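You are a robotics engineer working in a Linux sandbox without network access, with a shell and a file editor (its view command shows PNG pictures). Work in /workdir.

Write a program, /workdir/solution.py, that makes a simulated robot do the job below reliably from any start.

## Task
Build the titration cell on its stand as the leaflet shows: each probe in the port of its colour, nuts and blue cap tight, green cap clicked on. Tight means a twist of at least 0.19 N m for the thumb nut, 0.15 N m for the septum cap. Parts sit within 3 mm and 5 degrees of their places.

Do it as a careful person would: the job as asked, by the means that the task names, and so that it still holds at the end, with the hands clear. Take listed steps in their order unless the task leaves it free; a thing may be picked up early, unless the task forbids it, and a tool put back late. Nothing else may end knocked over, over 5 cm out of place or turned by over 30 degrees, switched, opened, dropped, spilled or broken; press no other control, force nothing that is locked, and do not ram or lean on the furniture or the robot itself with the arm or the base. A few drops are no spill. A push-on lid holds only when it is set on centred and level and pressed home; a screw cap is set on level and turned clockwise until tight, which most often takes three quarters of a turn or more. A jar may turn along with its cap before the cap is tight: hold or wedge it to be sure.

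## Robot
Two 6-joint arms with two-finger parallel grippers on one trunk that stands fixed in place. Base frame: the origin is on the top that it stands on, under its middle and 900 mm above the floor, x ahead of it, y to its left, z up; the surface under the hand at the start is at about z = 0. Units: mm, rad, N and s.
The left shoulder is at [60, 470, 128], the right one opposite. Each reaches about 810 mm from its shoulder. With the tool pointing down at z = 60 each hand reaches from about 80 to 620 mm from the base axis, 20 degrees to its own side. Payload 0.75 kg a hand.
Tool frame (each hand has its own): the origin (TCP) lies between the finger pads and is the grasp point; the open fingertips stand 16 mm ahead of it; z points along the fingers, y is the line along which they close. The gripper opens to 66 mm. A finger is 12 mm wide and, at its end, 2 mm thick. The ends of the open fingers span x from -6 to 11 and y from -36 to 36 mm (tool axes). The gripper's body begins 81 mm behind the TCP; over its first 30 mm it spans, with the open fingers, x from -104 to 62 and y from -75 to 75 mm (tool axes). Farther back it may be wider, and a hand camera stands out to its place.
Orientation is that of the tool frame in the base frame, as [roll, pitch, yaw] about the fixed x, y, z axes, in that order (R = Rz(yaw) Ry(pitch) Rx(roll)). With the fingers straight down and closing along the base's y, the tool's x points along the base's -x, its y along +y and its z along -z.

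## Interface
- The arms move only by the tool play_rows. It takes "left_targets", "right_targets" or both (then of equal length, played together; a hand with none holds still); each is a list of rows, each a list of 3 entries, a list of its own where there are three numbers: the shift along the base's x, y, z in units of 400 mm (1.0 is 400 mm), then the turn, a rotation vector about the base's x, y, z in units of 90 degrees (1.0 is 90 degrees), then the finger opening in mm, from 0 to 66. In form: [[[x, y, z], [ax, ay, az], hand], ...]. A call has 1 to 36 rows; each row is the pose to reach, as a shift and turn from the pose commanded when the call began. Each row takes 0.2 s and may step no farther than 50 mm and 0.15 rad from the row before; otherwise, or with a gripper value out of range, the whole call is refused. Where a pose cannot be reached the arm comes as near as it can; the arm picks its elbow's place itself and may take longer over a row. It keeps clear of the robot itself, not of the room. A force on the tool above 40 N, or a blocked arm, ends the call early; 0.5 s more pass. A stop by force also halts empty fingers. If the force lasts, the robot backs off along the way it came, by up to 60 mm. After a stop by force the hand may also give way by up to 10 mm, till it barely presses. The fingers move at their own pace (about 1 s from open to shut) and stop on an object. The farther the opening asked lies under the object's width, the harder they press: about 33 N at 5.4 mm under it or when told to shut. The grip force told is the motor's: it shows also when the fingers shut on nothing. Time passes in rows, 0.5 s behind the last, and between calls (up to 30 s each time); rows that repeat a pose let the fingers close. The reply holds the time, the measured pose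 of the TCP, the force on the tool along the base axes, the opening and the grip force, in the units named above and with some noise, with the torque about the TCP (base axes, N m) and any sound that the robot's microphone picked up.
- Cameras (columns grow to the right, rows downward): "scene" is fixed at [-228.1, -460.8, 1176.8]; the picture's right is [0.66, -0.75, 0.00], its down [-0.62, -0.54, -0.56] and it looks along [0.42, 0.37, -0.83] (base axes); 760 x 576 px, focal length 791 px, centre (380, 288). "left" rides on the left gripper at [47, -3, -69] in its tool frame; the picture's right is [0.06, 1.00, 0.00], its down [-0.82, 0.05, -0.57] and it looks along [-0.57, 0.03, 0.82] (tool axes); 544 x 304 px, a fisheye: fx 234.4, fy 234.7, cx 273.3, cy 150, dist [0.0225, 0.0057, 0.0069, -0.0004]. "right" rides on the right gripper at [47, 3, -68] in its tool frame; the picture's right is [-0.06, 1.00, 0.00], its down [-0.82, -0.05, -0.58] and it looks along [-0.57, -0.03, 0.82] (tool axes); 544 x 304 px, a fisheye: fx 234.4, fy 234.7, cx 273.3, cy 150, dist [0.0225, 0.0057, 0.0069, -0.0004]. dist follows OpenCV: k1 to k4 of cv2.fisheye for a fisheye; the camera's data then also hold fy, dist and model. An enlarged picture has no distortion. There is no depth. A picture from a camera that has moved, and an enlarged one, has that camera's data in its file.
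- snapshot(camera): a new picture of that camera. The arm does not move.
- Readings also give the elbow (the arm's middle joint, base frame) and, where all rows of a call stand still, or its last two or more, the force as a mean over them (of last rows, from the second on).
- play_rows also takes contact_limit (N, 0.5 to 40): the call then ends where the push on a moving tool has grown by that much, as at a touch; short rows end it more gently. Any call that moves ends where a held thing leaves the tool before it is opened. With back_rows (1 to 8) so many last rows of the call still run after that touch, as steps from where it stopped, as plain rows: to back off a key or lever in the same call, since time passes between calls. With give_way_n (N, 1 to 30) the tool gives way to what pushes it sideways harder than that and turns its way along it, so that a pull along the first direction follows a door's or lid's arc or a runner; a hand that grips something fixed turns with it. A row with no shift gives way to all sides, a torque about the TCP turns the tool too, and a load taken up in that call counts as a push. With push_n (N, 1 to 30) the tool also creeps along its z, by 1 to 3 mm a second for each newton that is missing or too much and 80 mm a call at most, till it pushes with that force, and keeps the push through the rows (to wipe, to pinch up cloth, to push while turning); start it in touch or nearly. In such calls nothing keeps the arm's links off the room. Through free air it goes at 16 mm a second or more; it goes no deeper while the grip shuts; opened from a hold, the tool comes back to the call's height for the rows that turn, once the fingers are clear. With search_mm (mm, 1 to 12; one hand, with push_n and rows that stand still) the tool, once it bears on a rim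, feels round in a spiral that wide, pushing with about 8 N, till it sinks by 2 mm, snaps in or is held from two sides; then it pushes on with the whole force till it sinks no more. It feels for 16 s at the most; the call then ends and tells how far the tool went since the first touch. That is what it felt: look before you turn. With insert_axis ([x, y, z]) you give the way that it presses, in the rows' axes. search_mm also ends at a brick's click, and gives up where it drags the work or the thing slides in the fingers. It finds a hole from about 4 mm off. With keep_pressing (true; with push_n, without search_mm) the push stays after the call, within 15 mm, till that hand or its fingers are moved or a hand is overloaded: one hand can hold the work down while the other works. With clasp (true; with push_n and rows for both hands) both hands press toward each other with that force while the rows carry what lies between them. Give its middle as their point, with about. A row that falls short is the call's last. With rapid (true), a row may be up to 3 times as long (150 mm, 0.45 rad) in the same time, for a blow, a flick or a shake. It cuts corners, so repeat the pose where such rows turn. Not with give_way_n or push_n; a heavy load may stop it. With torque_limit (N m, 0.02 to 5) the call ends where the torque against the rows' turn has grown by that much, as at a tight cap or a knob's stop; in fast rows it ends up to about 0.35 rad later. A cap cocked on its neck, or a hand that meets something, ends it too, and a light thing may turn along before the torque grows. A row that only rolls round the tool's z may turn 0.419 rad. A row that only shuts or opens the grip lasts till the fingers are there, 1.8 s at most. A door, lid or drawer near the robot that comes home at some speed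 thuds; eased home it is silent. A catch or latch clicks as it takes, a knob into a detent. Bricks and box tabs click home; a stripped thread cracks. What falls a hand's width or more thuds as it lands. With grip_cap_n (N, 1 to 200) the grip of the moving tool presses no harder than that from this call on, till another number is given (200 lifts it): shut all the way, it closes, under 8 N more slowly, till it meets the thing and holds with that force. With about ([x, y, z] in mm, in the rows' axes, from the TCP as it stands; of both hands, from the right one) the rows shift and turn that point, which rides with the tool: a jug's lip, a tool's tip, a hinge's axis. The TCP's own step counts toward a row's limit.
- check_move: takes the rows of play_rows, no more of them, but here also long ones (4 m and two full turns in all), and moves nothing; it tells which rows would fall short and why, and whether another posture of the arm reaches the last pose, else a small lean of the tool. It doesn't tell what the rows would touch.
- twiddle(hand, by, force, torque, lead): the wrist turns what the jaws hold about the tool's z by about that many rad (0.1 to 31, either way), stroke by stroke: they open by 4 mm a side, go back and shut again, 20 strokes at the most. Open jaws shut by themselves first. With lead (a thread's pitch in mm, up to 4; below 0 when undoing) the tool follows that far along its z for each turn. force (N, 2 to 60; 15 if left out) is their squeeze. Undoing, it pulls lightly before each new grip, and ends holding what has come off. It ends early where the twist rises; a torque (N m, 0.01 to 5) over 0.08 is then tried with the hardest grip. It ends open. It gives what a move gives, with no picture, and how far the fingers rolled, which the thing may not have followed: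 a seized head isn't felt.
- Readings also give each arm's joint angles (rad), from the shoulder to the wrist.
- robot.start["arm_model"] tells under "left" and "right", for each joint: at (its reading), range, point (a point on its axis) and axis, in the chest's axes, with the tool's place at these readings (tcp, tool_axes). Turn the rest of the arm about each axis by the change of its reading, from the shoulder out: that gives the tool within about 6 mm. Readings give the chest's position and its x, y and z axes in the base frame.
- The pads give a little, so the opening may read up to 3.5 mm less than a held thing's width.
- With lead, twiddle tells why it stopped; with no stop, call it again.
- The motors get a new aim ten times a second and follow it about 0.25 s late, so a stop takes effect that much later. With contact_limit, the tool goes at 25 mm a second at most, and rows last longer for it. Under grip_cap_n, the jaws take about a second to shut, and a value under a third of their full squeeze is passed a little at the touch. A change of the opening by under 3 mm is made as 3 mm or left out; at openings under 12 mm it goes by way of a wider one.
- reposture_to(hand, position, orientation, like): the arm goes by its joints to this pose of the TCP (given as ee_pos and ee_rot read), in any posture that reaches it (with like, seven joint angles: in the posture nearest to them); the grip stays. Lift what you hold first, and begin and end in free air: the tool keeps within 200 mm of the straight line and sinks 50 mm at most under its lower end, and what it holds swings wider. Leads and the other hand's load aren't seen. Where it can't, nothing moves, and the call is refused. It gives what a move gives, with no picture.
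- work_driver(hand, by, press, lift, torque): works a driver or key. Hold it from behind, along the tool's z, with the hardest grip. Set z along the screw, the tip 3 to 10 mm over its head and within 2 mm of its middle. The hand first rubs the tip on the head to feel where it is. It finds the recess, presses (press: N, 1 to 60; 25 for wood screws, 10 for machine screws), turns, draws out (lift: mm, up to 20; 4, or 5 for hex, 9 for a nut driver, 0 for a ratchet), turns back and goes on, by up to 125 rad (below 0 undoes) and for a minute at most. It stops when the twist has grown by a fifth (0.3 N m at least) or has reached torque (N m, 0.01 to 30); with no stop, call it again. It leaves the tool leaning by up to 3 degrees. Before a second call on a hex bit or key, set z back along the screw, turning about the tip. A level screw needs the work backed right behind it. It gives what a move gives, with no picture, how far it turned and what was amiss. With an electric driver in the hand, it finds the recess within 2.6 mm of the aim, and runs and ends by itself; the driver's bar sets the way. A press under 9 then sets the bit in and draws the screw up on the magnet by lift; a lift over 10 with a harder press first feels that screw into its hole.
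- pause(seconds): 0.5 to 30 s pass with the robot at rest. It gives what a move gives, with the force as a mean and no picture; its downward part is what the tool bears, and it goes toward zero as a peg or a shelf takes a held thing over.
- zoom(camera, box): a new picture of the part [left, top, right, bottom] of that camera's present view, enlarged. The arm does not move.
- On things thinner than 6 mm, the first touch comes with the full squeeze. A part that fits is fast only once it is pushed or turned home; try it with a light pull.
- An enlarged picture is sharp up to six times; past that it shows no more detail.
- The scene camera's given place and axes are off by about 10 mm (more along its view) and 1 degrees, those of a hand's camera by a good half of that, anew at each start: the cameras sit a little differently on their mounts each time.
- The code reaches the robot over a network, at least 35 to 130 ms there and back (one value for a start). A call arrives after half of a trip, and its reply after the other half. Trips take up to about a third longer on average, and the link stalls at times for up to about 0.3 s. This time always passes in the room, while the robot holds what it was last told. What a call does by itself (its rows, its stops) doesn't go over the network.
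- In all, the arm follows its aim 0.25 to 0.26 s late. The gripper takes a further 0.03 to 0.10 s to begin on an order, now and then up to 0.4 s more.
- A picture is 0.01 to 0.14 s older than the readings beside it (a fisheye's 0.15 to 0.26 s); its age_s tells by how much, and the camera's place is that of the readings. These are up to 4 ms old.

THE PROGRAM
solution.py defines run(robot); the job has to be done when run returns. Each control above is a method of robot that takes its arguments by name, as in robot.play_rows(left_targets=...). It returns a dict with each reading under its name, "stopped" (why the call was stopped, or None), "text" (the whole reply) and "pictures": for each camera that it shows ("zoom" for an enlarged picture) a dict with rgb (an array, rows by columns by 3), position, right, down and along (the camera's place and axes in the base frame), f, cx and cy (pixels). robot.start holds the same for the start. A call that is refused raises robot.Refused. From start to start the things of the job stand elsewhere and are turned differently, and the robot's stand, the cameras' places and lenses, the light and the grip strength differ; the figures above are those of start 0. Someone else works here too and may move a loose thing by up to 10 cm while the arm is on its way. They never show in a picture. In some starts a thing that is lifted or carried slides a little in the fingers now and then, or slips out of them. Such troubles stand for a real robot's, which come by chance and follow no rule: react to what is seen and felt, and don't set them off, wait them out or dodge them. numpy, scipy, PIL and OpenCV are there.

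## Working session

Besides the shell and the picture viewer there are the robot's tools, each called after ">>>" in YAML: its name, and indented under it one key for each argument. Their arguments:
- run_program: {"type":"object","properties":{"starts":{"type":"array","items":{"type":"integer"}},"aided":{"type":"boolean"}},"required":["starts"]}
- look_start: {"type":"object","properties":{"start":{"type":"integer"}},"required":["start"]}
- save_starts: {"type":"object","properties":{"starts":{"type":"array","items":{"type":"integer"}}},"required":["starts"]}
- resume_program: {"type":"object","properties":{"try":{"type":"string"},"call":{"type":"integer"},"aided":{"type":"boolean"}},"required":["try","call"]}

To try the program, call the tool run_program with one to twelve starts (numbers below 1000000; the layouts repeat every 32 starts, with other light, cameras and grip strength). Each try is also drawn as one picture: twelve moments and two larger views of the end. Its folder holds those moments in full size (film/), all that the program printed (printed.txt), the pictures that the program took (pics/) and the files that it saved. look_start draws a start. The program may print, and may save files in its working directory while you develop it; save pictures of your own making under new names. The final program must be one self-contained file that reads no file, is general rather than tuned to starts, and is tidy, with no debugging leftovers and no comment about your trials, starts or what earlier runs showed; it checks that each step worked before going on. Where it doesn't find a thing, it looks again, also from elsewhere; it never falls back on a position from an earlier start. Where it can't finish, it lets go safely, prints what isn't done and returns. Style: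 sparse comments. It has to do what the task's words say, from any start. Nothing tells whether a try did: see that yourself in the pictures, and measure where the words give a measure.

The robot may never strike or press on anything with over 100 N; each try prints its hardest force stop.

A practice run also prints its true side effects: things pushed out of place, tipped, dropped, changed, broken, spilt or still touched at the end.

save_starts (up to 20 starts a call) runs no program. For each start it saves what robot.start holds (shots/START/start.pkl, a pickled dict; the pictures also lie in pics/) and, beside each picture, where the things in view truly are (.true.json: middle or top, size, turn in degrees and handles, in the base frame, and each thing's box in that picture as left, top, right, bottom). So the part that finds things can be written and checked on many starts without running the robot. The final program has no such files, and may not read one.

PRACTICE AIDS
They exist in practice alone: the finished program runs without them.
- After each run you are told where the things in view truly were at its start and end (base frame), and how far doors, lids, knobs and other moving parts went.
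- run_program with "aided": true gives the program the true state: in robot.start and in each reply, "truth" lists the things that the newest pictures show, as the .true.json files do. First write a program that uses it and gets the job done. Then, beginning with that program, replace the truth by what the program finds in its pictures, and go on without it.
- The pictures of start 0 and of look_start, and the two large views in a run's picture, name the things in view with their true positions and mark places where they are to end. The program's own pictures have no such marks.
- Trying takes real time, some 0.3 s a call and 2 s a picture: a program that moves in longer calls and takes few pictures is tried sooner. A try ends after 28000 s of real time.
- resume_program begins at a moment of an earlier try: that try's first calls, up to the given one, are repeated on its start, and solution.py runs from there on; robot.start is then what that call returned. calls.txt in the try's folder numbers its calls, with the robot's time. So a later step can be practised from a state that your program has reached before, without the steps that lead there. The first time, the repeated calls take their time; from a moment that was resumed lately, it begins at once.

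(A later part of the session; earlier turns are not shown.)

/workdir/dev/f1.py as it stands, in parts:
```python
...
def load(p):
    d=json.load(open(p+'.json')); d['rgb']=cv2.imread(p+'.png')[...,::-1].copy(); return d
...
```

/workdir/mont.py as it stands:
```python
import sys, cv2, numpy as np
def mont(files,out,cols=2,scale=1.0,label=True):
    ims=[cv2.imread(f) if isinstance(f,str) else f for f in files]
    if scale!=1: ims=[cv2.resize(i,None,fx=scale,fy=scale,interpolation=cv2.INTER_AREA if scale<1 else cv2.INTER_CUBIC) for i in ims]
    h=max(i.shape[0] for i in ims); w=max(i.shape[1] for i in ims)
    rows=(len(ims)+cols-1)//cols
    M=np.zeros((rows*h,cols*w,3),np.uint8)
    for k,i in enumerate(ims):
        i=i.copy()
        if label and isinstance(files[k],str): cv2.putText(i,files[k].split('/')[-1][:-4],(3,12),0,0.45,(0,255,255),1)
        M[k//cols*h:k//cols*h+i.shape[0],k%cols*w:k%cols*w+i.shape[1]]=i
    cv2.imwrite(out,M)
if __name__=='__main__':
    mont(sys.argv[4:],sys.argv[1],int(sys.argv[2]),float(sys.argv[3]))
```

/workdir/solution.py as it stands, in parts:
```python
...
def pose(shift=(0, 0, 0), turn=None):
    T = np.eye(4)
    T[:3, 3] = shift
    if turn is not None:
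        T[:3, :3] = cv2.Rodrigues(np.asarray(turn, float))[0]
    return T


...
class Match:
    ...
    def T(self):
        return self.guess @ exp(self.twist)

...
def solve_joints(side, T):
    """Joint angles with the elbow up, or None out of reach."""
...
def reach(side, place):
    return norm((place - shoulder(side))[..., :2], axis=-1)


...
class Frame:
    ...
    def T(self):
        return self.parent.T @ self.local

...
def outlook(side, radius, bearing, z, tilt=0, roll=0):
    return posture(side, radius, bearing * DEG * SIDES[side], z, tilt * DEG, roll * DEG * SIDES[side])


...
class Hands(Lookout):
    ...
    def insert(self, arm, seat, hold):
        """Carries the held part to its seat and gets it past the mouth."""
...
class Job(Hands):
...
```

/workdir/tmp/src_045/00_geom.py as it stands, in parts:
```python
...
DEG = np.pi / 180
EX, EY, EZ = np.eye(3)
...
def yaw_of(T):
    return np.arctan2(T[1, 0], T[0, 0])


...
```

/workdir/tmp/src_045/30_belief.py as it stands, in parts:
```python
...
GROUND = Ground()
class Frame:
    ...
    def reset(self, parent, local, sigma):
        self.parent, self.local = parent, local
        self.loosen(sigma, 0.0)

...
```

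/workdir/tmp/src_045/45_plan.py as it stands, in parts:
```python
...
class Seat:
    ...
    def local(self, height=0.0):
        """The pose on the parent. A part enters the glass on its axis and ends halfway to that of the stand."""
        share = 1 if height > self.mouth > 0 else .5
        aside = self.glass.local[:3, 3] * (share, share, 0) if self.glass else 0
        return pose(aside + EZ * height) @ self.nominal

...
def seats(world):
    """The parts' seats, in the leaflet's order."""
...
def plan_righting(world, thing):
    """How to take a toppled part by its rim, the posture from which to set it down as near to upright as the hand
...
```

```bash
cd /workdir; cat src/25_robot.py; sed -n 1,140p src/45_plan.py
```

```text
# ---------------------------------------------------------------- the robot's build

SIDES = {"left": 1, "right": -1}
SIGNS = {"left": np.array([-1, 1, 1, -1, 1, -1]), "right": np.ones(6)}
AXES = np.array([EZ, EY, EY, EZ, EY, EZ])
LINKS = np.array([(0, 0, 0), (0, 0, 0), (59.55, 0, 300), (0, 0, 200), (0, 0, 100), (0, 0, 199.8)])
# The joints' range for the left arm. The robot's body limits the waist; a straight wrist is singular.
LOWEST = np.array([-1.335, -1.7, .4, -2.5, .2, -2.95])
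HIGHEST = np.array([1.13, 1.19, 3.0, 2.5, 2.1, 2.95])
SPARE = np.array([.025, .1, .2, .1, .14, .15])
DOWN = np.diag([-1.0, 1, -1, 1])
TIP = 16.0


def shoulder(side):
    return np.array([60.0, 470.0 * SIDES[side], 128.0])


def chain(side, q):
    frames, T = [], pose(shoulder(side))
    for link, axis, angle in zip(LINKS, AXES, q):
        T = T @ pose(link, axis * angle)
        frames.append(T)
    return np.array(frames)


def joint_twists(frames, about=np.zeros(3)):
    axes = (frames[:, :3, :3] @ AXES[:, :, None])[..., 0]
    return np.vstack([axes.T, cross(axes, about - frames[:, :3, 3]).T])


def gravity_load(frames):
    """The torque (N m) that the arm's own weight puts on each joint."""
    load = np.zeros(6)
    for link, at, newtons in ((1, (20, 0, 200), 8), (2, (0, 0, 150), 6), (5, (-8, 0, -130), 9)):
        load[:link + 1] -= joint_twists(frames, carry(frames[link], at))[5, :link + 1] * newtons / 1000
    return load


def solve_joints(side, T):
    """Joint angles with the elbow up, or None out of reach."""
    x, y, z = carry(T, [0, 0, -LINKS[5, 2]]) - shoulder(side)
    upper, fore, crook = norm(LINKS[2]), 300.0, np.arctan2(LINKS[2, 0], LINKS[2, 2])
    bend = (x * x + y * y + z * z - upper ** 2 - fore ** 2) / (2 * upper * fore)
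    if abs(bend) >= 1:
        return None
    bend, waist = np.arccos(bend), np.arctan2(y, x)
    lean = np.arctan2(np.hypot(x, y), z) - np.arctan2(fore * np.sin(bend), upper + fore * np.cos(bend))
    R = (rot(EZ * waist) @ rot(EY * (lean + bend)))[:3, :3].T @ T[:3, :3]
    twist, pitch = np.arctan2(R[1, 2], R[0, 2]), np.arccos(np.clip(R[2, 2], -1, 1))
    roll = yaw_of((rot(EZ * twist) @ rot(EY * pitch))[:3, :3].T @ R)
    return np.array([waist, lean - crook, bend + crook, twist, pitch, roll])


def pose_miss(T, goal):
    """Turn and shift from T to goal, in the base's axes."""
    return np.concatenate([log(goal @ inv(T))[:3], goal[:3, 3] - T[:3, 3]])


def follow(side, q, goal, part=np.eye(4), any_yaw=False):
    """Joint angles near q that bring part, a pose in the tool frame, to goal."""
    scale = np.array([200, 200, 0 if any_yaw else 200, 1, 1, 1])
    for _ in range(3):
        frames = chain(side, q)
        T = frames[-1] @ part
        miss = pose_miss(T, goal)
        if any_yaw:
            miss[:3] = swing(T[:3, 2], goal[:3, 2])
        J = joint_twists(frames, T[:3, 3]) * scale[:, None]
        q = q + np.linalg.solve(J.T @ J + np.eye(6) * 9, J.T @ (miss * scale))
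    return q


def reach(side, place):
    return norm((place - shoulder(side))[..., :2], axis=-1)


def joint_travel(a, b):
    """About how far (mm) any part of the arm goes between two postures."""
    turn = b - a
    return norm(turn * (550, 450, 330, 200, 150, 110))


def posture(side, radius, bearing, z, tilt=0.0, roll=0.0):
    """Joint angles for a tool that leans outward from the shoulder by tilt."""
    place = shoulder(side) * (1, 1, 0) + polar(radius, bearing, z)
    return solve_joints(side, pose(place, EZ * bearing) @ rot(-EY * tilt) @ DOWN @ rot(EZ * roll))


def finger(width, side, back=-30):
    """A finger from its tip back to z = back."""
    tip = np.array([(x, y, TIP) for x in (-1.5, 8.6) for y in (-.12, 1.08)])
    root = np.array([(x, y, -30) for x in (-18.2, 18.4) for y in (4.6, 19.8)])
    corners = np.vstack([tip, tip + (root - tip) * (TIP - back) / (TIP + 30)])
    return (corners + EY * width / 2) * (1, side, 1)


def fingertips(width):
    return Shape([Solid(finger(width, side), BLACK) for side in (1, -1)], trim=lambda p: p[:, 2] > -22)


@cache
def finger_shapes(width):
    roots = [block((-22, 22), side * (width / 2 + np.array([7, 27])), (-76, -50)) for side in (1, -1)]
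    return Shape([Solid(finger(width, side, -52)) for side in (1, -1)] + roots)


def strut(a, b, radius):
    a, b = np.array(a, float), np.array(b, float)
    ends = np.vstack([circle(radius, z, n=8) for z in (0, norm(b - a))])
    return Solid(carry(pose(a, swing(EZ, b - a)), ends))


def slab(outline, half):
    return Solid([(x, y, z) for x, z in outline for y in (-half, half)])


# The fingers' rail, the wrist, the motor with the box behind it, and the fisheye on its stalk.
HAND = Shape([slab([(-18, -75), (18, -75), (24, -97), (-28, -97)], 75), drum(41, -205, -131, 1),
              slab([(30, -96), (-38, -84), (-105, -93), (-115, -117), (-75, -135), (12, -131)], 23),
              slab([(17, -82), (17, -89), (50, -92), (62, -82), (52, -71)], 12)])
FOREARM = Shape([block((-28, 28), (-48, 48), (-30, 70)), block((-25, 25), (-34, 34), (70, 315))])
UPPER_ARM = Shape([block((-30, 30), (-55, 55), (-25, 60)), block((-20, 20), (-25, 25), (60, 270)),
                   block((-20, 85), (-42, 42), (270, 325))])
FOOT = Shape([lathe([(112, 0), (112, 22), (72, 45), (66, 180)], at=(8, 0)),
              block((-205, -60), (-48, 48), (0, 45))])
MAST = Shape([drum(48, 0, 75, 1, at=(8, 0)), strut((8, 0, 60), (-153, 5, 568), 26),
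              strut((-153, 5, 568), (-105, 10, 690), 45), block((-160, -40), (-85, 95), (650, 740))])


# ---------------------------------------------------------------- planning

Stance = namedtuple("Stance", "cost index above")
Plan = namedtuple("Plan", "cost side hold slope grip")
Drag = namedtuple("Drag", "cost rod shift swept blocking")
Thread = namedtuple("Thread", "pitch turns torque")
TILTS = 0, 12, 24, 33, 40, 45
STEEP = TILTS + (52, 58, 64)


@dataclass(frozen=True)
class Hold:
    """How a part is pinched: its width there, the height of the fingertips and their offsets from its axis,
    the hand's angles to choose from (degrees), and the share of the usual margins that is kept.
    A tilted hand reaches less deep over a high rim, as the wall curves into its way."""
    width: float
    tips: float
    wall: float = 0.0
    rim: float = 0.0
    back: float = 0.0
    pad: float = 2.0
    spare: float = 22.0
    release: float = 8.0
    lift: float = 70.0
    step: int = 15
    tilts: tuple = TILTS
    leans: tuple = (0,)
    skews: tuple = (0,)
    care: float = 1.0

    @property
    def opening(self):
        return self.width + self.spare

    def grips(self, tilt=0, lean=0, skew=0, wall=1):
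        """Poses of the tool in the part's frame, all round the part."""
        tilt, lean = tilt * DEG, lean * DEG
        tips = max(self.tips, 3 + abs(lean) * self.width / 2, self.rim - 22 / np.tan(tilt + .2))
        ahead = 7 * np.sin(tilt) * (self.rim > 0) - self.back
        height = tips + 8 * np.cos(tilt) + (9.5 - self.pad) * np.sin(tilt)
        slope = rot(EZ * skew * DEG) @ rot(EX * lean) @ rot(-EY * tilt) @ DOWN @ pose((-self.pad, 0, 8 - TIP))
        return [rot(EZ * yaw * DEG) @ pose((ahead, wall * self.wall, height)) @ slope
                for yaw in range(0, 360, self.step)]

    def ways(self):
        """How far the hand slopes, with its grips, the most upright first."""
        ways = product(self.tilts, self.leans, self.skews, (1, -1) if self.wall else (1,))
        return sorted(((way[0] + 2 * norm(way[1:3], 1), self.grips(*way)) for way in ways),
                      key=lambda way: way[0])

    def finer(self):
        return replace(self, tilts=tuple(range(self.tilts[0], self.tilts[-1] + 1, 4)), care=.4,
                       spare=self.spare if self.wall else min(self.spare, 12), step=self.step if self.back else 10)

    def cramped(self, shape, care=.4):
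        """For a part that only has to be got out of a corner."""
        return replace(self.finer(), tilts=(*range(0, 48, 6), 48, 51, 54, 57), lift=38, care=care,
                       skews=(0, -18, 18) if self.back else (0,),
                       leans=tuple(range(-24, 25, 8)) if shape.width < 45 else (0,))


HOLDS = {
    "centring ring": Hold(8.2, 7.5, wall=34.7, spare=16),
    "glass": Hold(3, 58, wall=45.7, rim=81.3, spare=18, lift=60),
    "cross": Hold(10, 3, back=16, pad=3.5, spare=14, step=90),
    "seal ring": Hold(11, 3, wall=44.5, spare=16),
    "head": Hold(21, PLATE + 2.5),
    "nut": Hold(26.4, 3.5, pad=0, spare=18),
    "septum": Hold(19.4, 7),
    "blue cap": Hold(31.3, 4, pad=0, spare=18),
    "drain tube": Hold(14, 88, spare=12, lift=82, tilts=STEEP),
    "dosing tip": Hold(14, 88, spare=12, lift=82, tilts=STEEP),
    "electrode": Hold(16, 88, spare=12, lift=82, tilts=STEEP),
    "drying tube": Hold(24.2, 50, spare=12, lift=50, tilts=STEEP),
    "green cap": Hold(24.8, 3, spare=18),
}
# The fingers reach the bottom of the glass only nearly shut, and with the hand turned to pass between the rods.
INTO_GLASS = Hold(10, 4.5, back=-14, pad=3.5, spare=12, release=4, lift=120, step=90, tilts=(13,))
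# The fingers open farther than the tube can lean, so that the cap cannot stay on one of them.
ONTO_TUBE = replace(HOLDS["green cap"], release=30)
TURNING_LIFT = 36.0
ROD = Hold(6, 54, back=-8, spare=26, lift=60, tilts=STEEP)
BAR = Hold(39.4, 62, spare=18, lift=75, step=180, tilts=(0, 12, 24, 33))
LONGEST_PULL = 125.0
# The stand, pulled by a rod, turns like a trailer whose hitch has a length between these.
HITCHES = 110, 400


def with_margin(points, reach=0.0):
    """Adds to each point the room it needs, which grows with its distance from the fingertips."""
    return np.c_[points, .05 * np.minimum(norm(points, axis=1) + reach, 300)]


@cache
def hand_points(opening):
    fingers = finger_shapes(0).surface(6)
    fingers = fingers[fingers[:, 2] < TIP - 5]
    return [with_margin(fingers + np.sign(fingers[:, 1:2]) * EY * opening / 2), with_margin(HAND.surface(11))]


def supposed(thing, moved):
    if moved.get(thing) is not None:
        return moved[thing]
    return supposed(thing.parent, moved) @ thing.local if isinstance(thing.parent, Thing) else thing.T


def backed(T, by, slant):
    """A tool pose drawn back: straight up, or along the fingers."""
    return T @ pose(-EZ * by) if slant else pose(EZ * by) @ T


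class Room:
    """What an arm has to keep clear of, with some things moved or (None) taken away."""
    FOREARM_POINTS = with_margin(FOREARM.surface(22), 300)

    def __init__(self, world, side, moved={}, more=()):
        bodies = [*world.fixtures(), *more]
        bodies += [(t.shape, supposed(t, moved)) for t in world.things if t.known and moved.get(t, 0) is not None]
        self.side, self.limb = side, world.limbs[side]
        self.solids = [(solid, inv(T)) for shape, T in bodies for solid in shape.solids]
        corners = [carry(T, solid.corners) for shape, T in bodies for solid in shape.solids]
        self.low, self.high = np.array([c.min(0) for c in corners]), np.array([c.max(0) for c in corners])

    def gap(self, points, margins, most, floor=True):
        margins = np.broadcast_to(margins, len(points))
        least = min((points[:, 2] - margins).min(), most) if floor else most
        low, high = self.low - most - margins.max(), self.high + most + margins.max()
        for i in np.flatnonzero(((low < points.max(0)) & (high > points.min(0))).all(1)):
            near = ((points > low[i]) & (points < high[i])).all(1)
            if near.any():
                solid, back = self.solids[i]
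                least = min(least, (solid.distance(carry(back, points[near])) - margins[near]).min())
        return least

    def arm_gap(self, q, opening, load=None, most=18.0, care=1.0):
        frames = chain(self.side, q)
        clouds = [(frames[-1], points) for points in hand_points(round(opening))]
        clouds += [(frames[2], self.FOREARM_POINTS)] + ([] if load is None else [(frames[-1], load)])
        return min(self.gap(carry(T, points[:, :3]), points[:, 3] * care, most) for T, points in clouds)
```

```bash
cd /workdir; cat > tmp/t1.py <<'E'
import pickle,glob,sys,numpy as np
sys.path.insert(0,'/workdir')
import solution as S
np.set_printoptions(suppress=True,precision=2,linewidth=200)
class R:
    Refused=Exception
rows=[]
for f in sorted(glob.glob('/workdir/shots/*/start.pkl'),key=lambda f:int(f.split('/')[-2])):
    st=pickle.load(open(f,'rb')); r=R(); r.start=st
    J=S.Job(r); n=int(f.split('/')[-2])
    for side,arm in J.arms.items():
        q=arm.limb.angles; T=arm.limb.T
        goal=S.solve_joints(side,S.pose(S.EZ*(315-T[2,3]))@T)
        rows.append((n,side,T[:3,3],S.reach(side,T[:3,3]),q,goal))
for n,side,p,rc,q,goal in rows:
    if rc>490 or n==262: print(n,side,p.round(),round(rc),q,goal)
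print(len(rows), 'z range',min(r[2][2] for r in rows),max(r[2][2] for r in rows))
for side in S.SIDES: print(side,np.array([r[2] for r in rows if r[1]==side]).min(0),np.array([r[2] for r in rows if r[1]==side]).max(0))
print(S.outlook('left',280,-20,315),S.outlook('left',*S.PARKED))
E
python tmp/t1.py; for i in 01_0s 02_11s; do ls runs/045_start262/film/$i.png; done
```

```text
0 left [288.  17. 225.] 507 [-1.11  0.63  0.65  0.    1.89 -1.1 ] None
6 left [345.  71. 224.] 490 [-0.95  0.52  0.83 -0.    1.81 -0.94] None
8 right [349. -52. 225.] 509 [ 0.97  0.64  0.63 -0.    1.9   0.96] None
15 right [347. -62. 225.] 499 [0.96 0.57 0.74 0.   1.85 0.95] None
17 right [287. -35. 248.] 491 [1.09 0.56 0.67 0.   1.92 1.09] None
155 left [288.  -3. 228.] 525 [-1.12  0.82  0.28  0.    2.05 -1.12] None
187 left [288.  -1. 228.] 523 [-1.12  0.79  0.33 -0.    2.03 -1.11] None
262 left [351.  37. 224.] 521 [-0.98  0.76  0.41  0.    2.   -0.97] None
262 right [ 395. -470.  217.] 336 [ 0.   -0.07  1.69 -0.    1.54 -0.  ] [ 0.   -0.03  1.31 -0.    1.87 -0.  ]
84 z range 203.09999999999673 338.199999999992
left [279.8  -3.3 203.1] [396.9 471.3 301.6]
right [ 273.8 -470.1  216.9] [395.6 -34.7 338.2]
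[-0.35 -0.22  1.52  0.    1.84 -0.  ] [ 1.05 -0.35  1.64  0.    1.86  0.  ]
runs/045_start262/film/01_0s.png
runs/045_start262/film/02_11s.png
```

```bash
cd /workdir; sed -n 140,432p src/45_plan.py
```

```text
    def stance(self, tools, opening, column, care=1.0, slant=False):
        """The cost, index and upper joint angles of the best tool pose to come down to, or None."""
        options, best = [], None
        for i, T in enumerate(tools):
            ends = (solve_joints(self.side, backed(T, height, slant)) for height in (column, 0))
            ends = list(takewhile(lambda q: self.limb.allows(q, SPARE * max(care, 0)), ends))
            if len(ends) == 2 and abs(ends[0] - ends[1]).max() < 1:
                stretched = 200 * max(0, .78 - ends[0][2]) ** 2
                options.append((12 * abs(ends[1][3]) + ends[1][5] ** 2 / 2 + stretched, i, ends))
        for cost, i, (high, low) in sorted(options, key=lambda option: option[:2]):
            if best and cost >= best.cost:
                break
            gap = 7.0
            for share in np.linspace(0, 1, int(column / 30) + 2):
                if gap > 1:
                    q = follow(self.side, low + (high - low) * share, backed(tools[i], column * share, slant))
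                    gap = self.arm_gap(q, opening, most=gap, care=care)
            cost += (7 - gap) ** 2 / 2
            if gap > 1 and not (best and cost >= best.cost):
                best = Stance(cost, i, high)
        return best

    def some_stance(self, tools, opening, column, slant=False):
        """A stance for a move that was planned before, if need be with less margin than then."""
        for care in (1, .4, -.3):
            stance = self.stance(tools, opening, column, care, slant)
            if stance:
                return stance
        raise Trouble("there is no room for the hand")

    def route(self, start, goal, opening, load=None):
        """Waypoints from start to goal, by way of raised postures where the straight way is not free."""
        nodes = [start, *raised(self.side, start), *raised(self.side, goal), goal]
        half, last = len(nodes) // 2, len(nodes) - 1

        @cache
        def free(a, b, margin, care):
            ends = [self.arm_gap(q, opening, load, care=care) for q in (start, goal)]
            shares = np.linspace(0, 1, int(joint_travel(nodes[a], nodes[b]) / min(22, 6 + margin)) + 2)[1:]
            for share in sorted(shares, key=lambda share: share * 7.3 % 1):
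                q = nodes[a] + (nodes[b] - nodes[a]) * share
                needed = min(margin, *(gap - 2 + joint_travel(q, end) * margin / 160
                                       for gap, end in zip(ends, (start, goal))))
                if not self.limb.allows(q, -.01) or self.arm_gap(q, opening, load, needed + 1, care) < needed:
                    return False
            return True

        ways = [list(dict.fromkeys((0, a, b, last))) for a in range(half) for b in range(half, last + 1)]
        ways.sort(key=lambda way: sum(joint_travel(nodes[a], nodes[b]) + 40 for a, b in zip(way, way[1:])))
        for margins, way in product(((16, 1), (8, 1), (2, 1), (2, .3)), ways):
            if all(free(*leg, *margins) for leg in sorted(zip(way, way[1:]), key=lambda leg: leg[0] < half <= leg[1])):
                return [nodes[i] for i in way[1:]]
        raise Trouble("there is no free way for the arm")


def raised(side, q):
    """Postures with the wrist higher and, as needed or by choice, nearer, or with the hand swung up."""
    x, y, z = chain(side, q)[4, :3, 3] - shoulder(side)
    for rise, share, swung in ((50, 1, 0), (110, 1, 0), (180, 1, 0), (270, 1, 0), (60, .75, 0), (180, .7, 0),
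                               (300, .6, 0), (60, 1, .2), (150, 1, .3)):
        height = min(z + rise, 500)
        radius = np.clip(np.hypot(x, y) * share, 220, np.sqrt(592 ** 2 - height ** 2))
        change = posture(side, radius, 0, height + 128 - LINKS[5, 2])[1:3] - q[1:3]
        up = q + np.r_[0, change, 0, 0, 0]
        if abs(q[3]) < .6:
            up[4] = np.clip(q[4] - change.sum() - swung, .3, 2)
        yield up
    for slant in (False, True):
        yield follow(side, q, backed(chain(side, q)[-1], 90, slant))


class Seat:
    """Where a part of a kind is let go. It comes down from column above that, may first touch at mouth, has entered
    at inside, is pressed with push, may stand high by slack while it is held, and has some play sideways."""

    def __init__(self, kind, parent, nominal, mouth=0.0, column=0.0, inside=None, push=6.0, slack=4.0, play=.7,
                 thread=None, glass=None):
        self.kind, self.parent, self.nominal, self.thread, self.glass = kind, parent, nominal, thread, glass
        self.mouth, self.column, self.inside = mouth, max(column, mouth + 28), inside or mouth - min(mouth, 7) / 2
        self.push, self.slack, self.play = push, slack, play
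        self.sunk, self.keyed, self.snaps = (kind == name and parent is not GROUND
                                             for name in ("cross", "head", "green cap"))
        self.hold = INTO_GLASS if self.sunk else ONTO_TUBE if self.snaps else HOLDS[kind]

    def local(self, height=0.0):
        """The pose on the parent. A part enters the glass on its axis and ends halfway to that of the stand."""
        share = 1 if height > self.mouth > 0 else .5
        aside = self.glass.local[:3, 3] * (share, share, 0) if self.glass else 0
        return pose(aside + EZ * height) @ self.nominal

    @property
    def T(self):
        return self.parent.T @ self.local()

    def turns(self, grip):
        """The turns about the seat's axis that a part in this grip may be given."""
        if self.sunk:
            return [rot(EZ * (np.arctan2(-y, -x) - yaw_of(grip))) for x, y in RODS]
        return [rot(EZ * yaw * DEG) for yaw in range(0, 360, 360 if self.keyed else 15)]

    def offset(self, thing):
        """A part's tilt, its distance from the seat's axis (or both axes) and its height above the seat."""
        T, axes = inv(self.T) @ thing.T, [self.glass, self.parent] if self.glass else [self]
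        return angle_between(T[:3, 2], EZ), max(norm((inv(axis.T) @ thing.T)[:2, 3]) for axis in axes), T[2, 3]

    def guides(self, thing):
        tilt, aside, height = self.offset(thing)
        return self.mouth and tilt < 10 * DEG and aside < 4 and height < self.inside

    def has(self, thing):
        if not thing.fitted or self.thread:
            return thing.fitted and self.guides(thing)
        if self.snaps:
            return thing.snapped
        tilt, aside, height = self.offset(thing)
        return tilt < 4.5 * DEG and aside < 2.5 - .3 * self.sunk and height + tilt * thing.shape.width / 4 < 2.8


def seats(world):
    """The parts' seats, in the leaflet's order."""
    stand, glass, head = world["stand"], world["glass"], world["head"]

    def on(kind, parent, z, at=(0, 0), **more):
        return Seat(kind, parent, pose((*at, z)), **more)

    return [on("centring ring", stand, DECK + 1, mouth=6, column=130),
            on("glass", stand, DECK + 1, mouth=17, column=130, inside=4, play=1.5),
            on("cross", stand, DECK + 5, column=120, push=0, play=1.7, glass=glass),
            on("seal ring", stand, HEAD_HEIGHT - 13, mouth=8, column=55, inside=2, push=0, play=1.2, glass=glass),
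            on("head", stand, HEAD_HEIGHT - 1, mouth=29, push=8),
            *[on("nut", stand, ROD_TOP - 8, rod, mouth=8, slack=5, thread=Thread(1, 5.55, .3)) for rod in RODS],
            on("septum", head, 25.5, mouth=7, push=16),
            on("blue cap", head, 27, mouth=13, slack=8, thread=Thread(3, 1.4, .26)),
            *[on(kind, head, PLATE - depth, PORTS[kind], mouth=depth, push=8) for kind, depth in
              (("drain tube", 66), ("dosing tip", 66), ("electrode", 66), ("drying tube", 13))],
            on("green cap", world["drying tube"], 71, mouth=9, push=24)]


def room_for(world, side, thing, parent, moved={}):
    """The room without a part that is taken from parent or set on it. See INTO_GLASS for the cross."""
    gone = [thing] + [world["glass"], parent] * (thing.kind == "cross" and parent is not GROUND)
    return Room(world, side, {**moved, **dict.fromkeys(gone)})


def plan_picks(world, thing, start, hold, keyed=False, moved={}):
    """Yields ways to take a thing at start, the most upright first; if keyed, one for each turn about it."""
    rooms = {side: Room(world, side, {**moved, thing: None}) for side in SIDES if reach(side, start[:3, 3]) < 830}
    for (slope, grips), side in product(hold.ways(), rooms):
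        for choice in [[grip] for grip in grips] if keyed else [grips]:
            stance = rooms[side].stance([start @ grip for grip in choice], hold.opening, hold.lift, hold.care)
            if stance:
                yield Plan(slope + stance.cost, side, hold, slope, choice[stance.index])


def plan_place(world, thing, picks, seat, failed=(), moved={}):
    """The best of the picks with which the thing can be set on the seat, or None."""
    rooms, best = {side: room_for(world, side, thing, seat.parent, moved) for side in SIDES}, None
    for plan in picks:
        if best and plan.slope >= best.cost:
            break
        failures = sum((other.side, other.slope, other.hold) == (plan.side, plan.slope, plan.hold) for other in failed)
        stance = failures < 3 and rooms[plan.side].stance(
            [seat.T @ turn @ plan.grip for turn in seat.turns(plan.grip)],
            plan.hold.width + plan.hold.release, seat.column, plan.hold.care if seat.parent is not GROUND else 1)
        if stance and not (best and best.cost <= plan.cost + stance.cost + 14 * failures):
            best = plan._replace(cost=plan.cost + stance.cost + 14 * failures)
    return best


def plan_transfer(world, thing, start, seat, hold, failed=(), moved={}):
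    """The best plan by which one arm takes the thing from start to its seat, or None."""
    return plan_place(world, thing, plan_picks(world, thing, start, hold, seat.keyed, moved), seat, failed, moved)


def plan_turn(world, thing):
    """The arm that can spin its upright hand round a nut or a cap."""
    hold, plans = HOLDS[thing.kind], []
    grips = hold.grips()
    for care, (side, limb) in product((1, .3), world.limbs.items()):
        room = Room(world, side, {thing: None})
        stance = room.stance([thing.T @ grip for grip in grips], hold.opening, TURNING_LIFT, care)
        if stance:
            q = solve_joints(side, thing.T @ grips[stance.index])
            spun = [np.r_[q[:5], roll] for roll in np.linspace(-2.7, 2.7, 12)]
            if all(room.arm_gap(angles, hold.opening, care=care) > 0 for angles in spun):
                cost = stance.cost + joint_travel(limb.angles, q) / 100 - 100 * care
                plans.append(Plan(cost, side, replace(hold, lift=TURNING_LIFT), 0, grips[stance.index]))
    if not plans:
        raise Trouble(f"no arm has room to turn the {thing.kind}")
    return min(plans, key=lambda plan: plan.cost)


def slot_seat(world, kind, slot):
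    return Seat(kind, world["rack"], slot, RACK_TOP - slot[2, 3], HOLDS[kind].lift)


def plan_probe(world, seat, failed=(), moved={}):
    thing = world[seat.kind]
    for hold in (seat.hold, seat.hold.finer()):
        plan = plan_transfer(world, thing, thing.T, seat, hold, failed, moved)
        if plan:
            return plan._replace(cost=plan.cost + 100 * (hold.care < 1))


def plan_order(world, waiting):
    """The order of the seats in which the probes least hinder each other."""
    @cache
    def best(left):
        moved, orders = {world[seat.kind]: seat.T for seat in waiting if seat not in left}, []
        for seat in left:
            plan, rest = plan_probe(world, seat, (), moved), best(tuple(other for other in left if other is not seat))
            orders.append((norm([plan.cost if plan else 999, rest[0]], 6), [seat] + rest[1]))
        return min(orders, key=lambda order: order[0], default=(0, []))

    return best(tuple(waiting))[1]


def free_spots(world, thing, avoid):
    """Places on the table or the mat where the thing has room, with how much."""
    spots = np.array([(x, y, 9.0) for x in range(20, 680, 16) for y in range(-640, 641, 16)])
    spots = spots[np.minimum(reach("left", spots), reach("right", spots)) < 600]
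    bodies = world.fixtures() + [(t.shape, t.T) for t in world.things if t.known and t is not thing] + avoid
    gaps = np.min([solid.distance(carry(inv(T), spots + EZ * z)) for shape, T in bodies for solid in shape.solids
                   for z in (0, 55) if solid.high[2] > 5], axis=0) - thing.shape.width / 2
    for spot, gap in zip(spots[gaps > 15], gaps[gaps > 15]):
        height = world.ground_at(thing, spot)[0]
        if height != 2:
            yield np.array([*spot[:2], height]), gap


def plan_relay(world, thing, goal, onward=lambda T: True, avoid=[], failed=()):
    """A stop on the table, from which the thing can go onward to the goal, and the plan to get there; or None."""
    def strain(place, gap):
        there = min(max(reach(side, place), reach(side, thing.middle), 570) for side in sides)
        further = min(max(reach(side, place), 520) + max(reach(side, goal), 480) for side in SIDES)
        return there + 2 * further - 2 * min(gap, 70) + .05 * norm(place - thing.middle)

    hold = HOLDS[thing.kind]
    for holds in ([hold], [hold.cramped(thing.shape, care) for care in (.4, 0)]):
        picks = sorted((plan._replace(cost=plan.cost + 20 * (not each.care)) for each in holds
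                        for plan in plan_picks(world, thing, thing.T, each)), key=lambda plan: plan.cost)
        sides, tried = {plan.side for plan in picks}, []
        picks = sorted((plan for side in sides for plan in [p for p in picks if p.side == side][:8]),
                       key=lambda plan: plan.slope)
        for place, _ in sorted(free_spots(world, thing, avoid) if picks else [], key=lambda spot: strain(*spot)):
            if len(tried) < 70 and all(norm(place - other) > 30 for other in tried):
                tried.append(place)
                stop = Seat(thing.kind, GROUND, pose(place, EZ * yaw_of(thing.T)), column=holds[0].lift, push=0)
                plan = plan_place(world, thing, picks, stop, failed)
                if plan and onward(stop.T):
                    return stop, plan


def plan_move(world, thing, seat, failed=()):
    """The seat itself or a stop on the way to it, and the plan to take the thing there; or None."""
    if thing.kind in SLOTS:
        plan = plan_probe(world, seat, failed)
        return plan and (seat, plan)
    for hold in (seat.hold, seat.hold.finer()):
        plan = plan_transfer(world, thing, thing.T, seat, hold, failed)
        move = (seat, plan) if plan else plan_relay(
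            world, thing, seat.T[:3, 3], lambda T: plan_transfer(world, thing, T, seat, hold), failed=failed)
        if move:
            return move
    return plan_relay(world, thing, seat.T[:3, 3], failed=failed)


def plan_righting(world, thing):
    """How to take a toppled part by its rim, the posture from which to set it down as near to upright as the hand
    can tilt, and the tilt at which it then comes to rest."""
    def tool(centre, slope, roll):
        return centre @ rot(-EY * slope * DEG) @ DOWN @ rot(EZ * roll) @ pose((-3.2, 0, 6 - TIP))

    x, _, z = thing.shape.solids[0].middle
    rooms, options = {side: Room(world, side, {thing: None}) for side in SIDES}, []
    for side, care, slope, roll in product(SIDES, (1, .4), range(-54, 7, 6), (0, np.pi)):
        hold, grip = replace(HOLDS[thing.kind], lift=50, care=care), tool(pose((x, 0, max(z, 10))), slope, roll)
        stance = rooms[side].stance([thing.T @ grip], hold.opening, hold.lift, care)
        for turn in range(46, min(thing.tilt, 54 - slope) + 1, 4) if stance else ():
            cost = stance.cost + 40 * (care < 1) + (slope ** 2 + (slope + turn) ** 2) / 40 + 2 * (thing.tilt - turn)
            options.append((Plan(cost, side, hold, slope, grip), roll, turn))
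    spots = list(free_spots(world, thing, []))
    for plan, roll, turn in sorted(options, key=lambda option: option[0].cost):
        spots.sort(key=lambda spot: abs(reach(plan.side, spot[0]) - 460) - 3 * min(spot[1], 70))
        for place, _ in spots[:60:6]:
            tools = [tool(pose(place + 12 * EZ, EZ * yaw * DEG), plan.slope + turn, roll) for yaw in range(0, 360, 15)]
            stance = rooms[plan.side].stance(tools, plan.hold.opening, 50)
            if stance:
                return plan, stance.above, min((0, *TOPPLED[thing.kind]), key=lambda t: abs(thing.tilt - turn - t))
    raise Trouble(f"no arm can set the toppled {thing.kind} upright")
```

```bash
cd /workdir; cat dev/dry.py; tail -22 runs/045_start276/calls.txt; ls runs/045_start276/pics | tail -12
```

```text
"""Dry run of Job's logic. usage: dry.py N... (N>=100: synthetic)"""
from lib import *
WS=pickle.load(open('worlds.pkl','rb'))
SMALL=('nut','septum','blue cap','green cap','cross')
def note(*a): pass
def layout(s):
    rng=np.random.default_rng(s)
    b=s if s<100 else [3,4,15,17][s%4] if s>=1000 else s%20
    things=list(WS[b]['things']); leaf=WS[b]['leaflet']; R=dict(things)['rack']
    if b in(5,6,9,13,18): leaf=R@pose([-290 if b==5 else -240,245,0])
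    have=[k for k,T in things]; missing=[k for k in set(SMALL) if k not in have]+['nut']*(3-have.count('nut'))
    if s>=100:
        missing=list(SMALL)+['nut']*2; things=[(k,T) for k,T in things if k not in SMALL]
        G=pose(np.r_[rng.uniform(-20,20,2),0]); things=[(k,G@T) for k,T in things]; leaf=G@leaf; R=G@R
    for k in missing:
        while True:
            p=carry(R,[rng.uniform(-400,215),rng.uniform(-280,280),0]); sh=SHAPES[k]
            if min(reach(h,p) for h in SIDES)>755 or p[0]<60: continue
            bodies=[(SHAPES[a],T) for a,T in things]+[(LEAFLET,leaf),(MAST,np.eye(4))]+[(FOOT,pose(shoulder(h)*(1,1,0))) for h in SIDES]
            gap=min(so.distance(carry(inv(T),p+EZ*np.array([[8],[65]]))).min() if not so.bore else norm(carry(inv(T),p)[:2])-so.high[0] for shp,T in bodies for so in shp.solids if so.high[2]>5)
            q=carry(inv(leaf),p)
            if gap<sh.width/2+12 or abs(q[0])<230 and q[1]>0: continue
            out=(abs(carry(inv(R),p)[:2])-(125,110)).max()
            things.append((k,pose(p*(1,1,0)+EZ*4*(out<0),EZ*rng.uniform(0,7)))); break
    return things,leaf
class Dry(Job):
    def __init__(self,s):
        self.rng=np.random.default_rng(s); things,leaf=layout(s)
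        W=self.world=World(); W.leaflet=leaf
        for kind,T in things:
            t=next(t for t in W.things if t.kind==kind and not t.known); t.reset(GROUND,T,0.); t.known=True
        for k in SLOTS: W[k].attach(W['rack'])
        for h,l in W.limbs.items(): l.read(outlook(h,*PARKED))
        self.robot=type('R',(),{'Refused':type('X',(Exception,),{})}); self.arms={}
        self.seats=seats(W); self.todo=list(self.seats); self.txt=[]; self.ims=[]; self.pulls=0
    def name(self,plan): return '%s%d%s'%(plan.side[0],plan.slope,'*%d'%np.round(angle_between(plan.grip[:3,2],-EZ)/DEG) if plan.hold.care<1 else '')
    def transfer(self,th,seat,plan):
        W=self.world; side,grip,hold=plan.side,plan.grip,plan.hold; R=Room(W,side); R2=Room(W,side,{th:None})
        self.txt.append(('%s:%s' if seat.parent is not GROUND else '(%s:%s)')%(th.kind[:3],self.name(plan)))
        hi=R2.some_stance([th.T@grip],hold.opening,hold.lift).above
        opts=[seat.local()@t for t in seat.turns(grip)]; to=room_for(W,side,th,seat.parent).some_stance([seat.parent.T@t@grip for t in opts],hold.width+hold.release,seat.column)
        if abs(hi[3])>1: self.txt[-1]+='~%.1f'%hi[3]
        try:
            R.route(outlook(side,*PARKED),hi,hold.opening); R2.route(hi,to.above,hold.width,with_margin(carry(inv(grip),th.shape.surface(8))))
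        except Trouble: self.txt[-1]+='/NOWAY'; raise
        th.reset(seat.parent,opts[to.index],0.); th.snapped=True
    def turn(self,th,thread,turns,easy=0):
        p=plan_turn(self.world,th)
        if easy: self.txt[-1]+='@'+p.side[0]
        return True
    def pull(self,d):
        W=self.world; p=plan_pull(W,d.rod,d.shift)
        if not p: self.txt.append('PULL?'); raise Trouble('no pull')
        self.txt.append('D%d,%d%s'%(*p[0][:2],self.name(p[1])))
        W['stand'].reset(GROUND,trail(W['stand'].T,d.rod,p[0]*self.rng.uniform(.88,1.08),self.rng.uniform(120,350)),0.)
    def slide(self,goal):
        W=self.world; p=plan_bar(W,goal)
        if not p: self.txt.append('BAR?'); raise Trouble('no bar')
        self.txt.append('R%d,%d%s'%(*(goal-W['rack'].T)[:2,3],self.name(p))+'@%d'%p.grip[0,3])
        W['rack'].reset(GROUND,pose(self.rng.normal(0,4,3)*(1,1,0))@goal@rot(EZ*self.rng.normal(0,.03)),0.)
    def check_table(self): pass
    def find(self,th): pass
    def sight(self,*a): pass
    def dry(self):
        try: self.build(); self.persist(self.return_rack,5); return True
        except Trouble as t: self.txt.append('FAIL '+str(t)); return False
if __name__=='__main__':
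    ids=[i for a in sys.argv[1:] for i in (range(*map(int,a.split(':'))) if ':' in a else [int(a)])]
    for s in ids:
        t0=time.time(); J=Dry(s); ok=J.dry()
        print(s,' '.join(J.txt),'%.0fs'%(time.time()-t0),flush=True)
        if not ok:
            im=top_view(J.world,.4); cv2.putText(im,'%d %s'%(s,J.txt[-1][5:]),(3,14),0,.45,(0,0,255),1); cv2.imwrite('../tmp/fail_%d.png'%s,im)
683 1158.6 s zoom
684 1160.3 s play_rows
685 1161.5 s play_rows
686 1162.6 s play_rows
687 1163.6 s play_rows
688 1165.8 s play_rows
689 1167.0 s play_rows
690 1168.2 s play_rows
691 1169.1 s play_rows
692 1170.1 s play_rows
693 1171.1 s play_rows
694 1172.5 s play_rows
695 1173.8 s play_rows
696 1175.2 s play_rows
697 1176.2 s play_rows
698 1177.1 s play_rows
699 1179.3 s play_rows
700 1179.4 s zoom
701 1179.5 s zoom
702 1185.7 s play_rows
703 1190.1 s play_rows
704 1191.9 s play_rows
727_zoom.json
727_zoom.png
728_zoom.json
728_zoom.png
730_zoom.json
730_zoom.png
732_zoom.json
732_zoom.png
749_zoom.json
749_zoom.png
750_zoom.json
750_zoom.png
```

View /workdir/runs/045_start276/film.png

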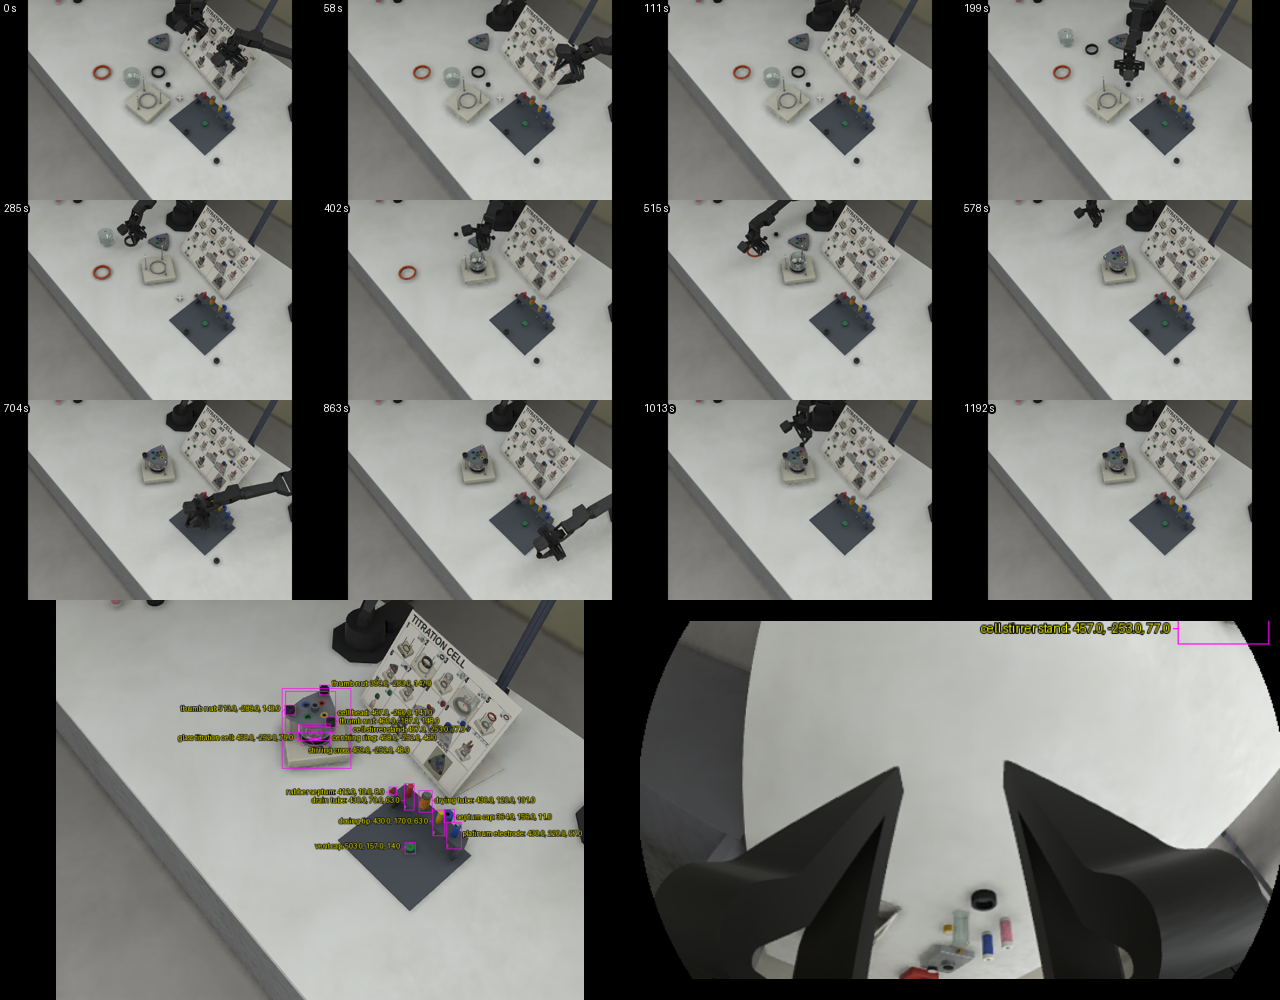

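```bash
cd /workdir/dev; cat lib.py | head -40; ls ../runs/044_start148/*.pkl ../runs/044_start187/*.pkl; cat > rt.py <<'E'
"""Righting plans for a toppled septum in layout 20 with the cell built."""
from lib import *
import lib,types
def load(path):
    ns=vars(sys.modules['solution']) if 'solution' in sys.modules else globals()
    class U(pickle.Unpickler):
        def persistent_load(s,i): return globals()[i]
    return U(open(path,'rb')).load()
J=load(sorted(glob.glob('../runs/044_start148/ck_*.pkl'))[0]); W=J.world
S=seats(W); st=W['stand']; th=W['septum']
print('leaflet',W.leaflet[:3,3],yaw_of(W.leaflet)/DEG,'septum',th.T[:3,3],yaw_of(th.T)/DEG,th.tilt)
def show(tag):
    out=[]
    for tilt in (58,90):
        for yaw in range(-180,180,15):
            th.tilt=tilt; th.reset(GROUND,pose((416,7,2),EZ*yaw*DEG),0.)
            try: p=plan_righting(W,th); out.append('%d/%d:%s%d%s'%(tilt,yaw,p[0].side[0],p[0].slope,'*'*(p[0].hold.care<1)))
            except Trouble: pass
    print(tag,out)
show('start')
st.reset(GROUND,pose((461,-255,0),EZ*-123*DEG),0.)
for s in S[:8]:
    t=next(t for t in W.things if t.kind==s.kind and not t.fitted); t.reset(s.parent,s.local(),0.)
show('built')
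E
python rt.py
```

```text
import glob,pickle,sys,json,time,os
sys.path.insert(0,'/workdir')
from mont import mont
for _f in sorted(glob.glob('/workdir/src/[0-8]*.py')): exec(compile(open(_f).read(),_f,'exec'))
np.set_printoptions(suppress=True, precision=2, linewidth=170)
NAMES={'cell stirrer stand':'stand','centring ring':'centring ring','glass titration cell':'glass','stirring cross':'cross','seal ring':'seal ring','cell head':'head','rubber septum':'septum','drying tube':'drying tube','platinum electrode':'electrode','dosing tip':'dosing tip','drain tube':'drain tube','thumb nut':'nut','septum cap':'blue cap','vent cap':'green cap','probe holder':'rack'}
def true_pose(t):
    T=pose([*t['centre'][:2],t['centre'][2]-t['size'][2]/2 if t['tilt'] else t['foot_top_z'][0]],EZ*t['yaw']*DEG)
    if t['name']=='cell head': T=T@pose([0,-11.5,0])
    return T
def dec(rec):
    d=dict(rec); d['rgb']=cv2.imdecode(rec['png'],1)[...,::-1].copy(); return d
def overlay(rgb,ms,k=1,crop=None,size=360):
    img=np.ascontiguousarray(rgb[...,::-1]); o=np.zeros(2)
    if crop is not None:
        uv=crop.picture.project(crop.T,crop.points,crop.normals)[0]; c=(uv.min(0)+uv.max(0))/2; h=np.ptp(uv,axis=0).max()*.62+4
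        k=size/2/h; o=c-h
        img=cv2.warpAffine(img,np.array([[k,0,-k*o[0]],[0,k,-k*o[1]]]),(size,size),flags=cv2.INTER_CUBIC)
    elif k!=1: img=cv2.warpAffine(img,np.array([[k,0,0],[0,k,0.]]),(int(img.shape[1]*k),int(img.shape[0]*k)),flags=cv2.INTER_CUBIC)
    for m in ms:
        if m.count<12 or not hasattr(m,'fits') or len(m.fits)!=len(m.points): continue
        uv=m.picture.project(m.T,m.points,m.normals)[0]
        for u,f in zip((uv-o)*k,m.fits):
            if (abs(u)<5000).all(): cv2.circle(img,tuple(int(x) for x in np.round(u*16)),12,(0,255,0) if f>.5 else (255,0,255),-1,cv2.LINE_AA,4)
    return img
def myq(h,q): return np.array(q)[[0,1,3,4,5,6]]*SIGNS[h]
def rec_q(r):
    T=np.eye(4); T[:3,:3]=r['R']; T[:3,3]=r['p']; return follow(r['hand'],myq(r['hand'],r['q']),T)
def wire(img,W,shape,T,col=(0,255,255),k=1):
    back=inv(W.camera.T)@T
    for s in shape.solids:
        P=carry(back,s.corners)
        if P[:,2].min()<5: continue
        h=cv2.convexHull((W.picture.pixel(P)*k*16).clip(-1e6,1e6).astype(np.int32)); cv2.polylines(img,[h],True,col,1,cv2.LINE_AA,4)
    return img
def draw_world(W,rgb,ms=(),k=1):
    img=overlay(rgb,ms,k)
    for sh,T in W.fixtures(): wire(img,W,sh,T,k=k)
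    for l in W.limbs.values():
        if l.side==W.source: continue
../runs/044_start148/calls.pkl
../runs/044_start148/ck_043.pkl
../runs/044_start148/ck_063.pkl
../runs/044_start187/calls.pkl
../runs/044_start187/ck_064.pkl
../runs/044_start187/ck_085.pkl
../runs/044_start187/ck_101.pkl
../runs/044_start187/ck_121.pkl
leaflet [291.24 -78.94   0.  ] 81.0 septum [417.09   8.63   0.73] -80.98415483044982 58
start ['58/-180:r-36*', '58/-165:r-30', '58/-150:r-24', '58/-135:r-30', '58/-120:r-30', '58/-105:r-24', '58/-90:r-24', '58/-75:r-24', '58/-60:r-24', '58/-45:r-36*', '90/-180:r-36*', '90/-165:r-30', '90/-150:r-30', '90/-135:r-36', '90/-120:r-36', '90/-105:r-30', '90/-90:r-30', '90/-75:r-36', '90/-60:r-36', '90/-45:r-36*']
built ['58/-180:r-36*', '58/-165:r-30', '58/-150:r-24', '58/-135:r-30', '58/-120:r-30', '58/-105:r-24', '58/-90:r-24', '58/-75:r-24', '58/-60:r-24', '58/-45:r-36*', '90/-180:r-36*', '90/-165:r-30', '90/-150:r-30', '90/-135:r-36', '90/-120:r-36', '90/-105:r-30', '90/-90:r-30', '90/-75:r-36', '90/-60:r-36', '90/-45:r-36*']
```

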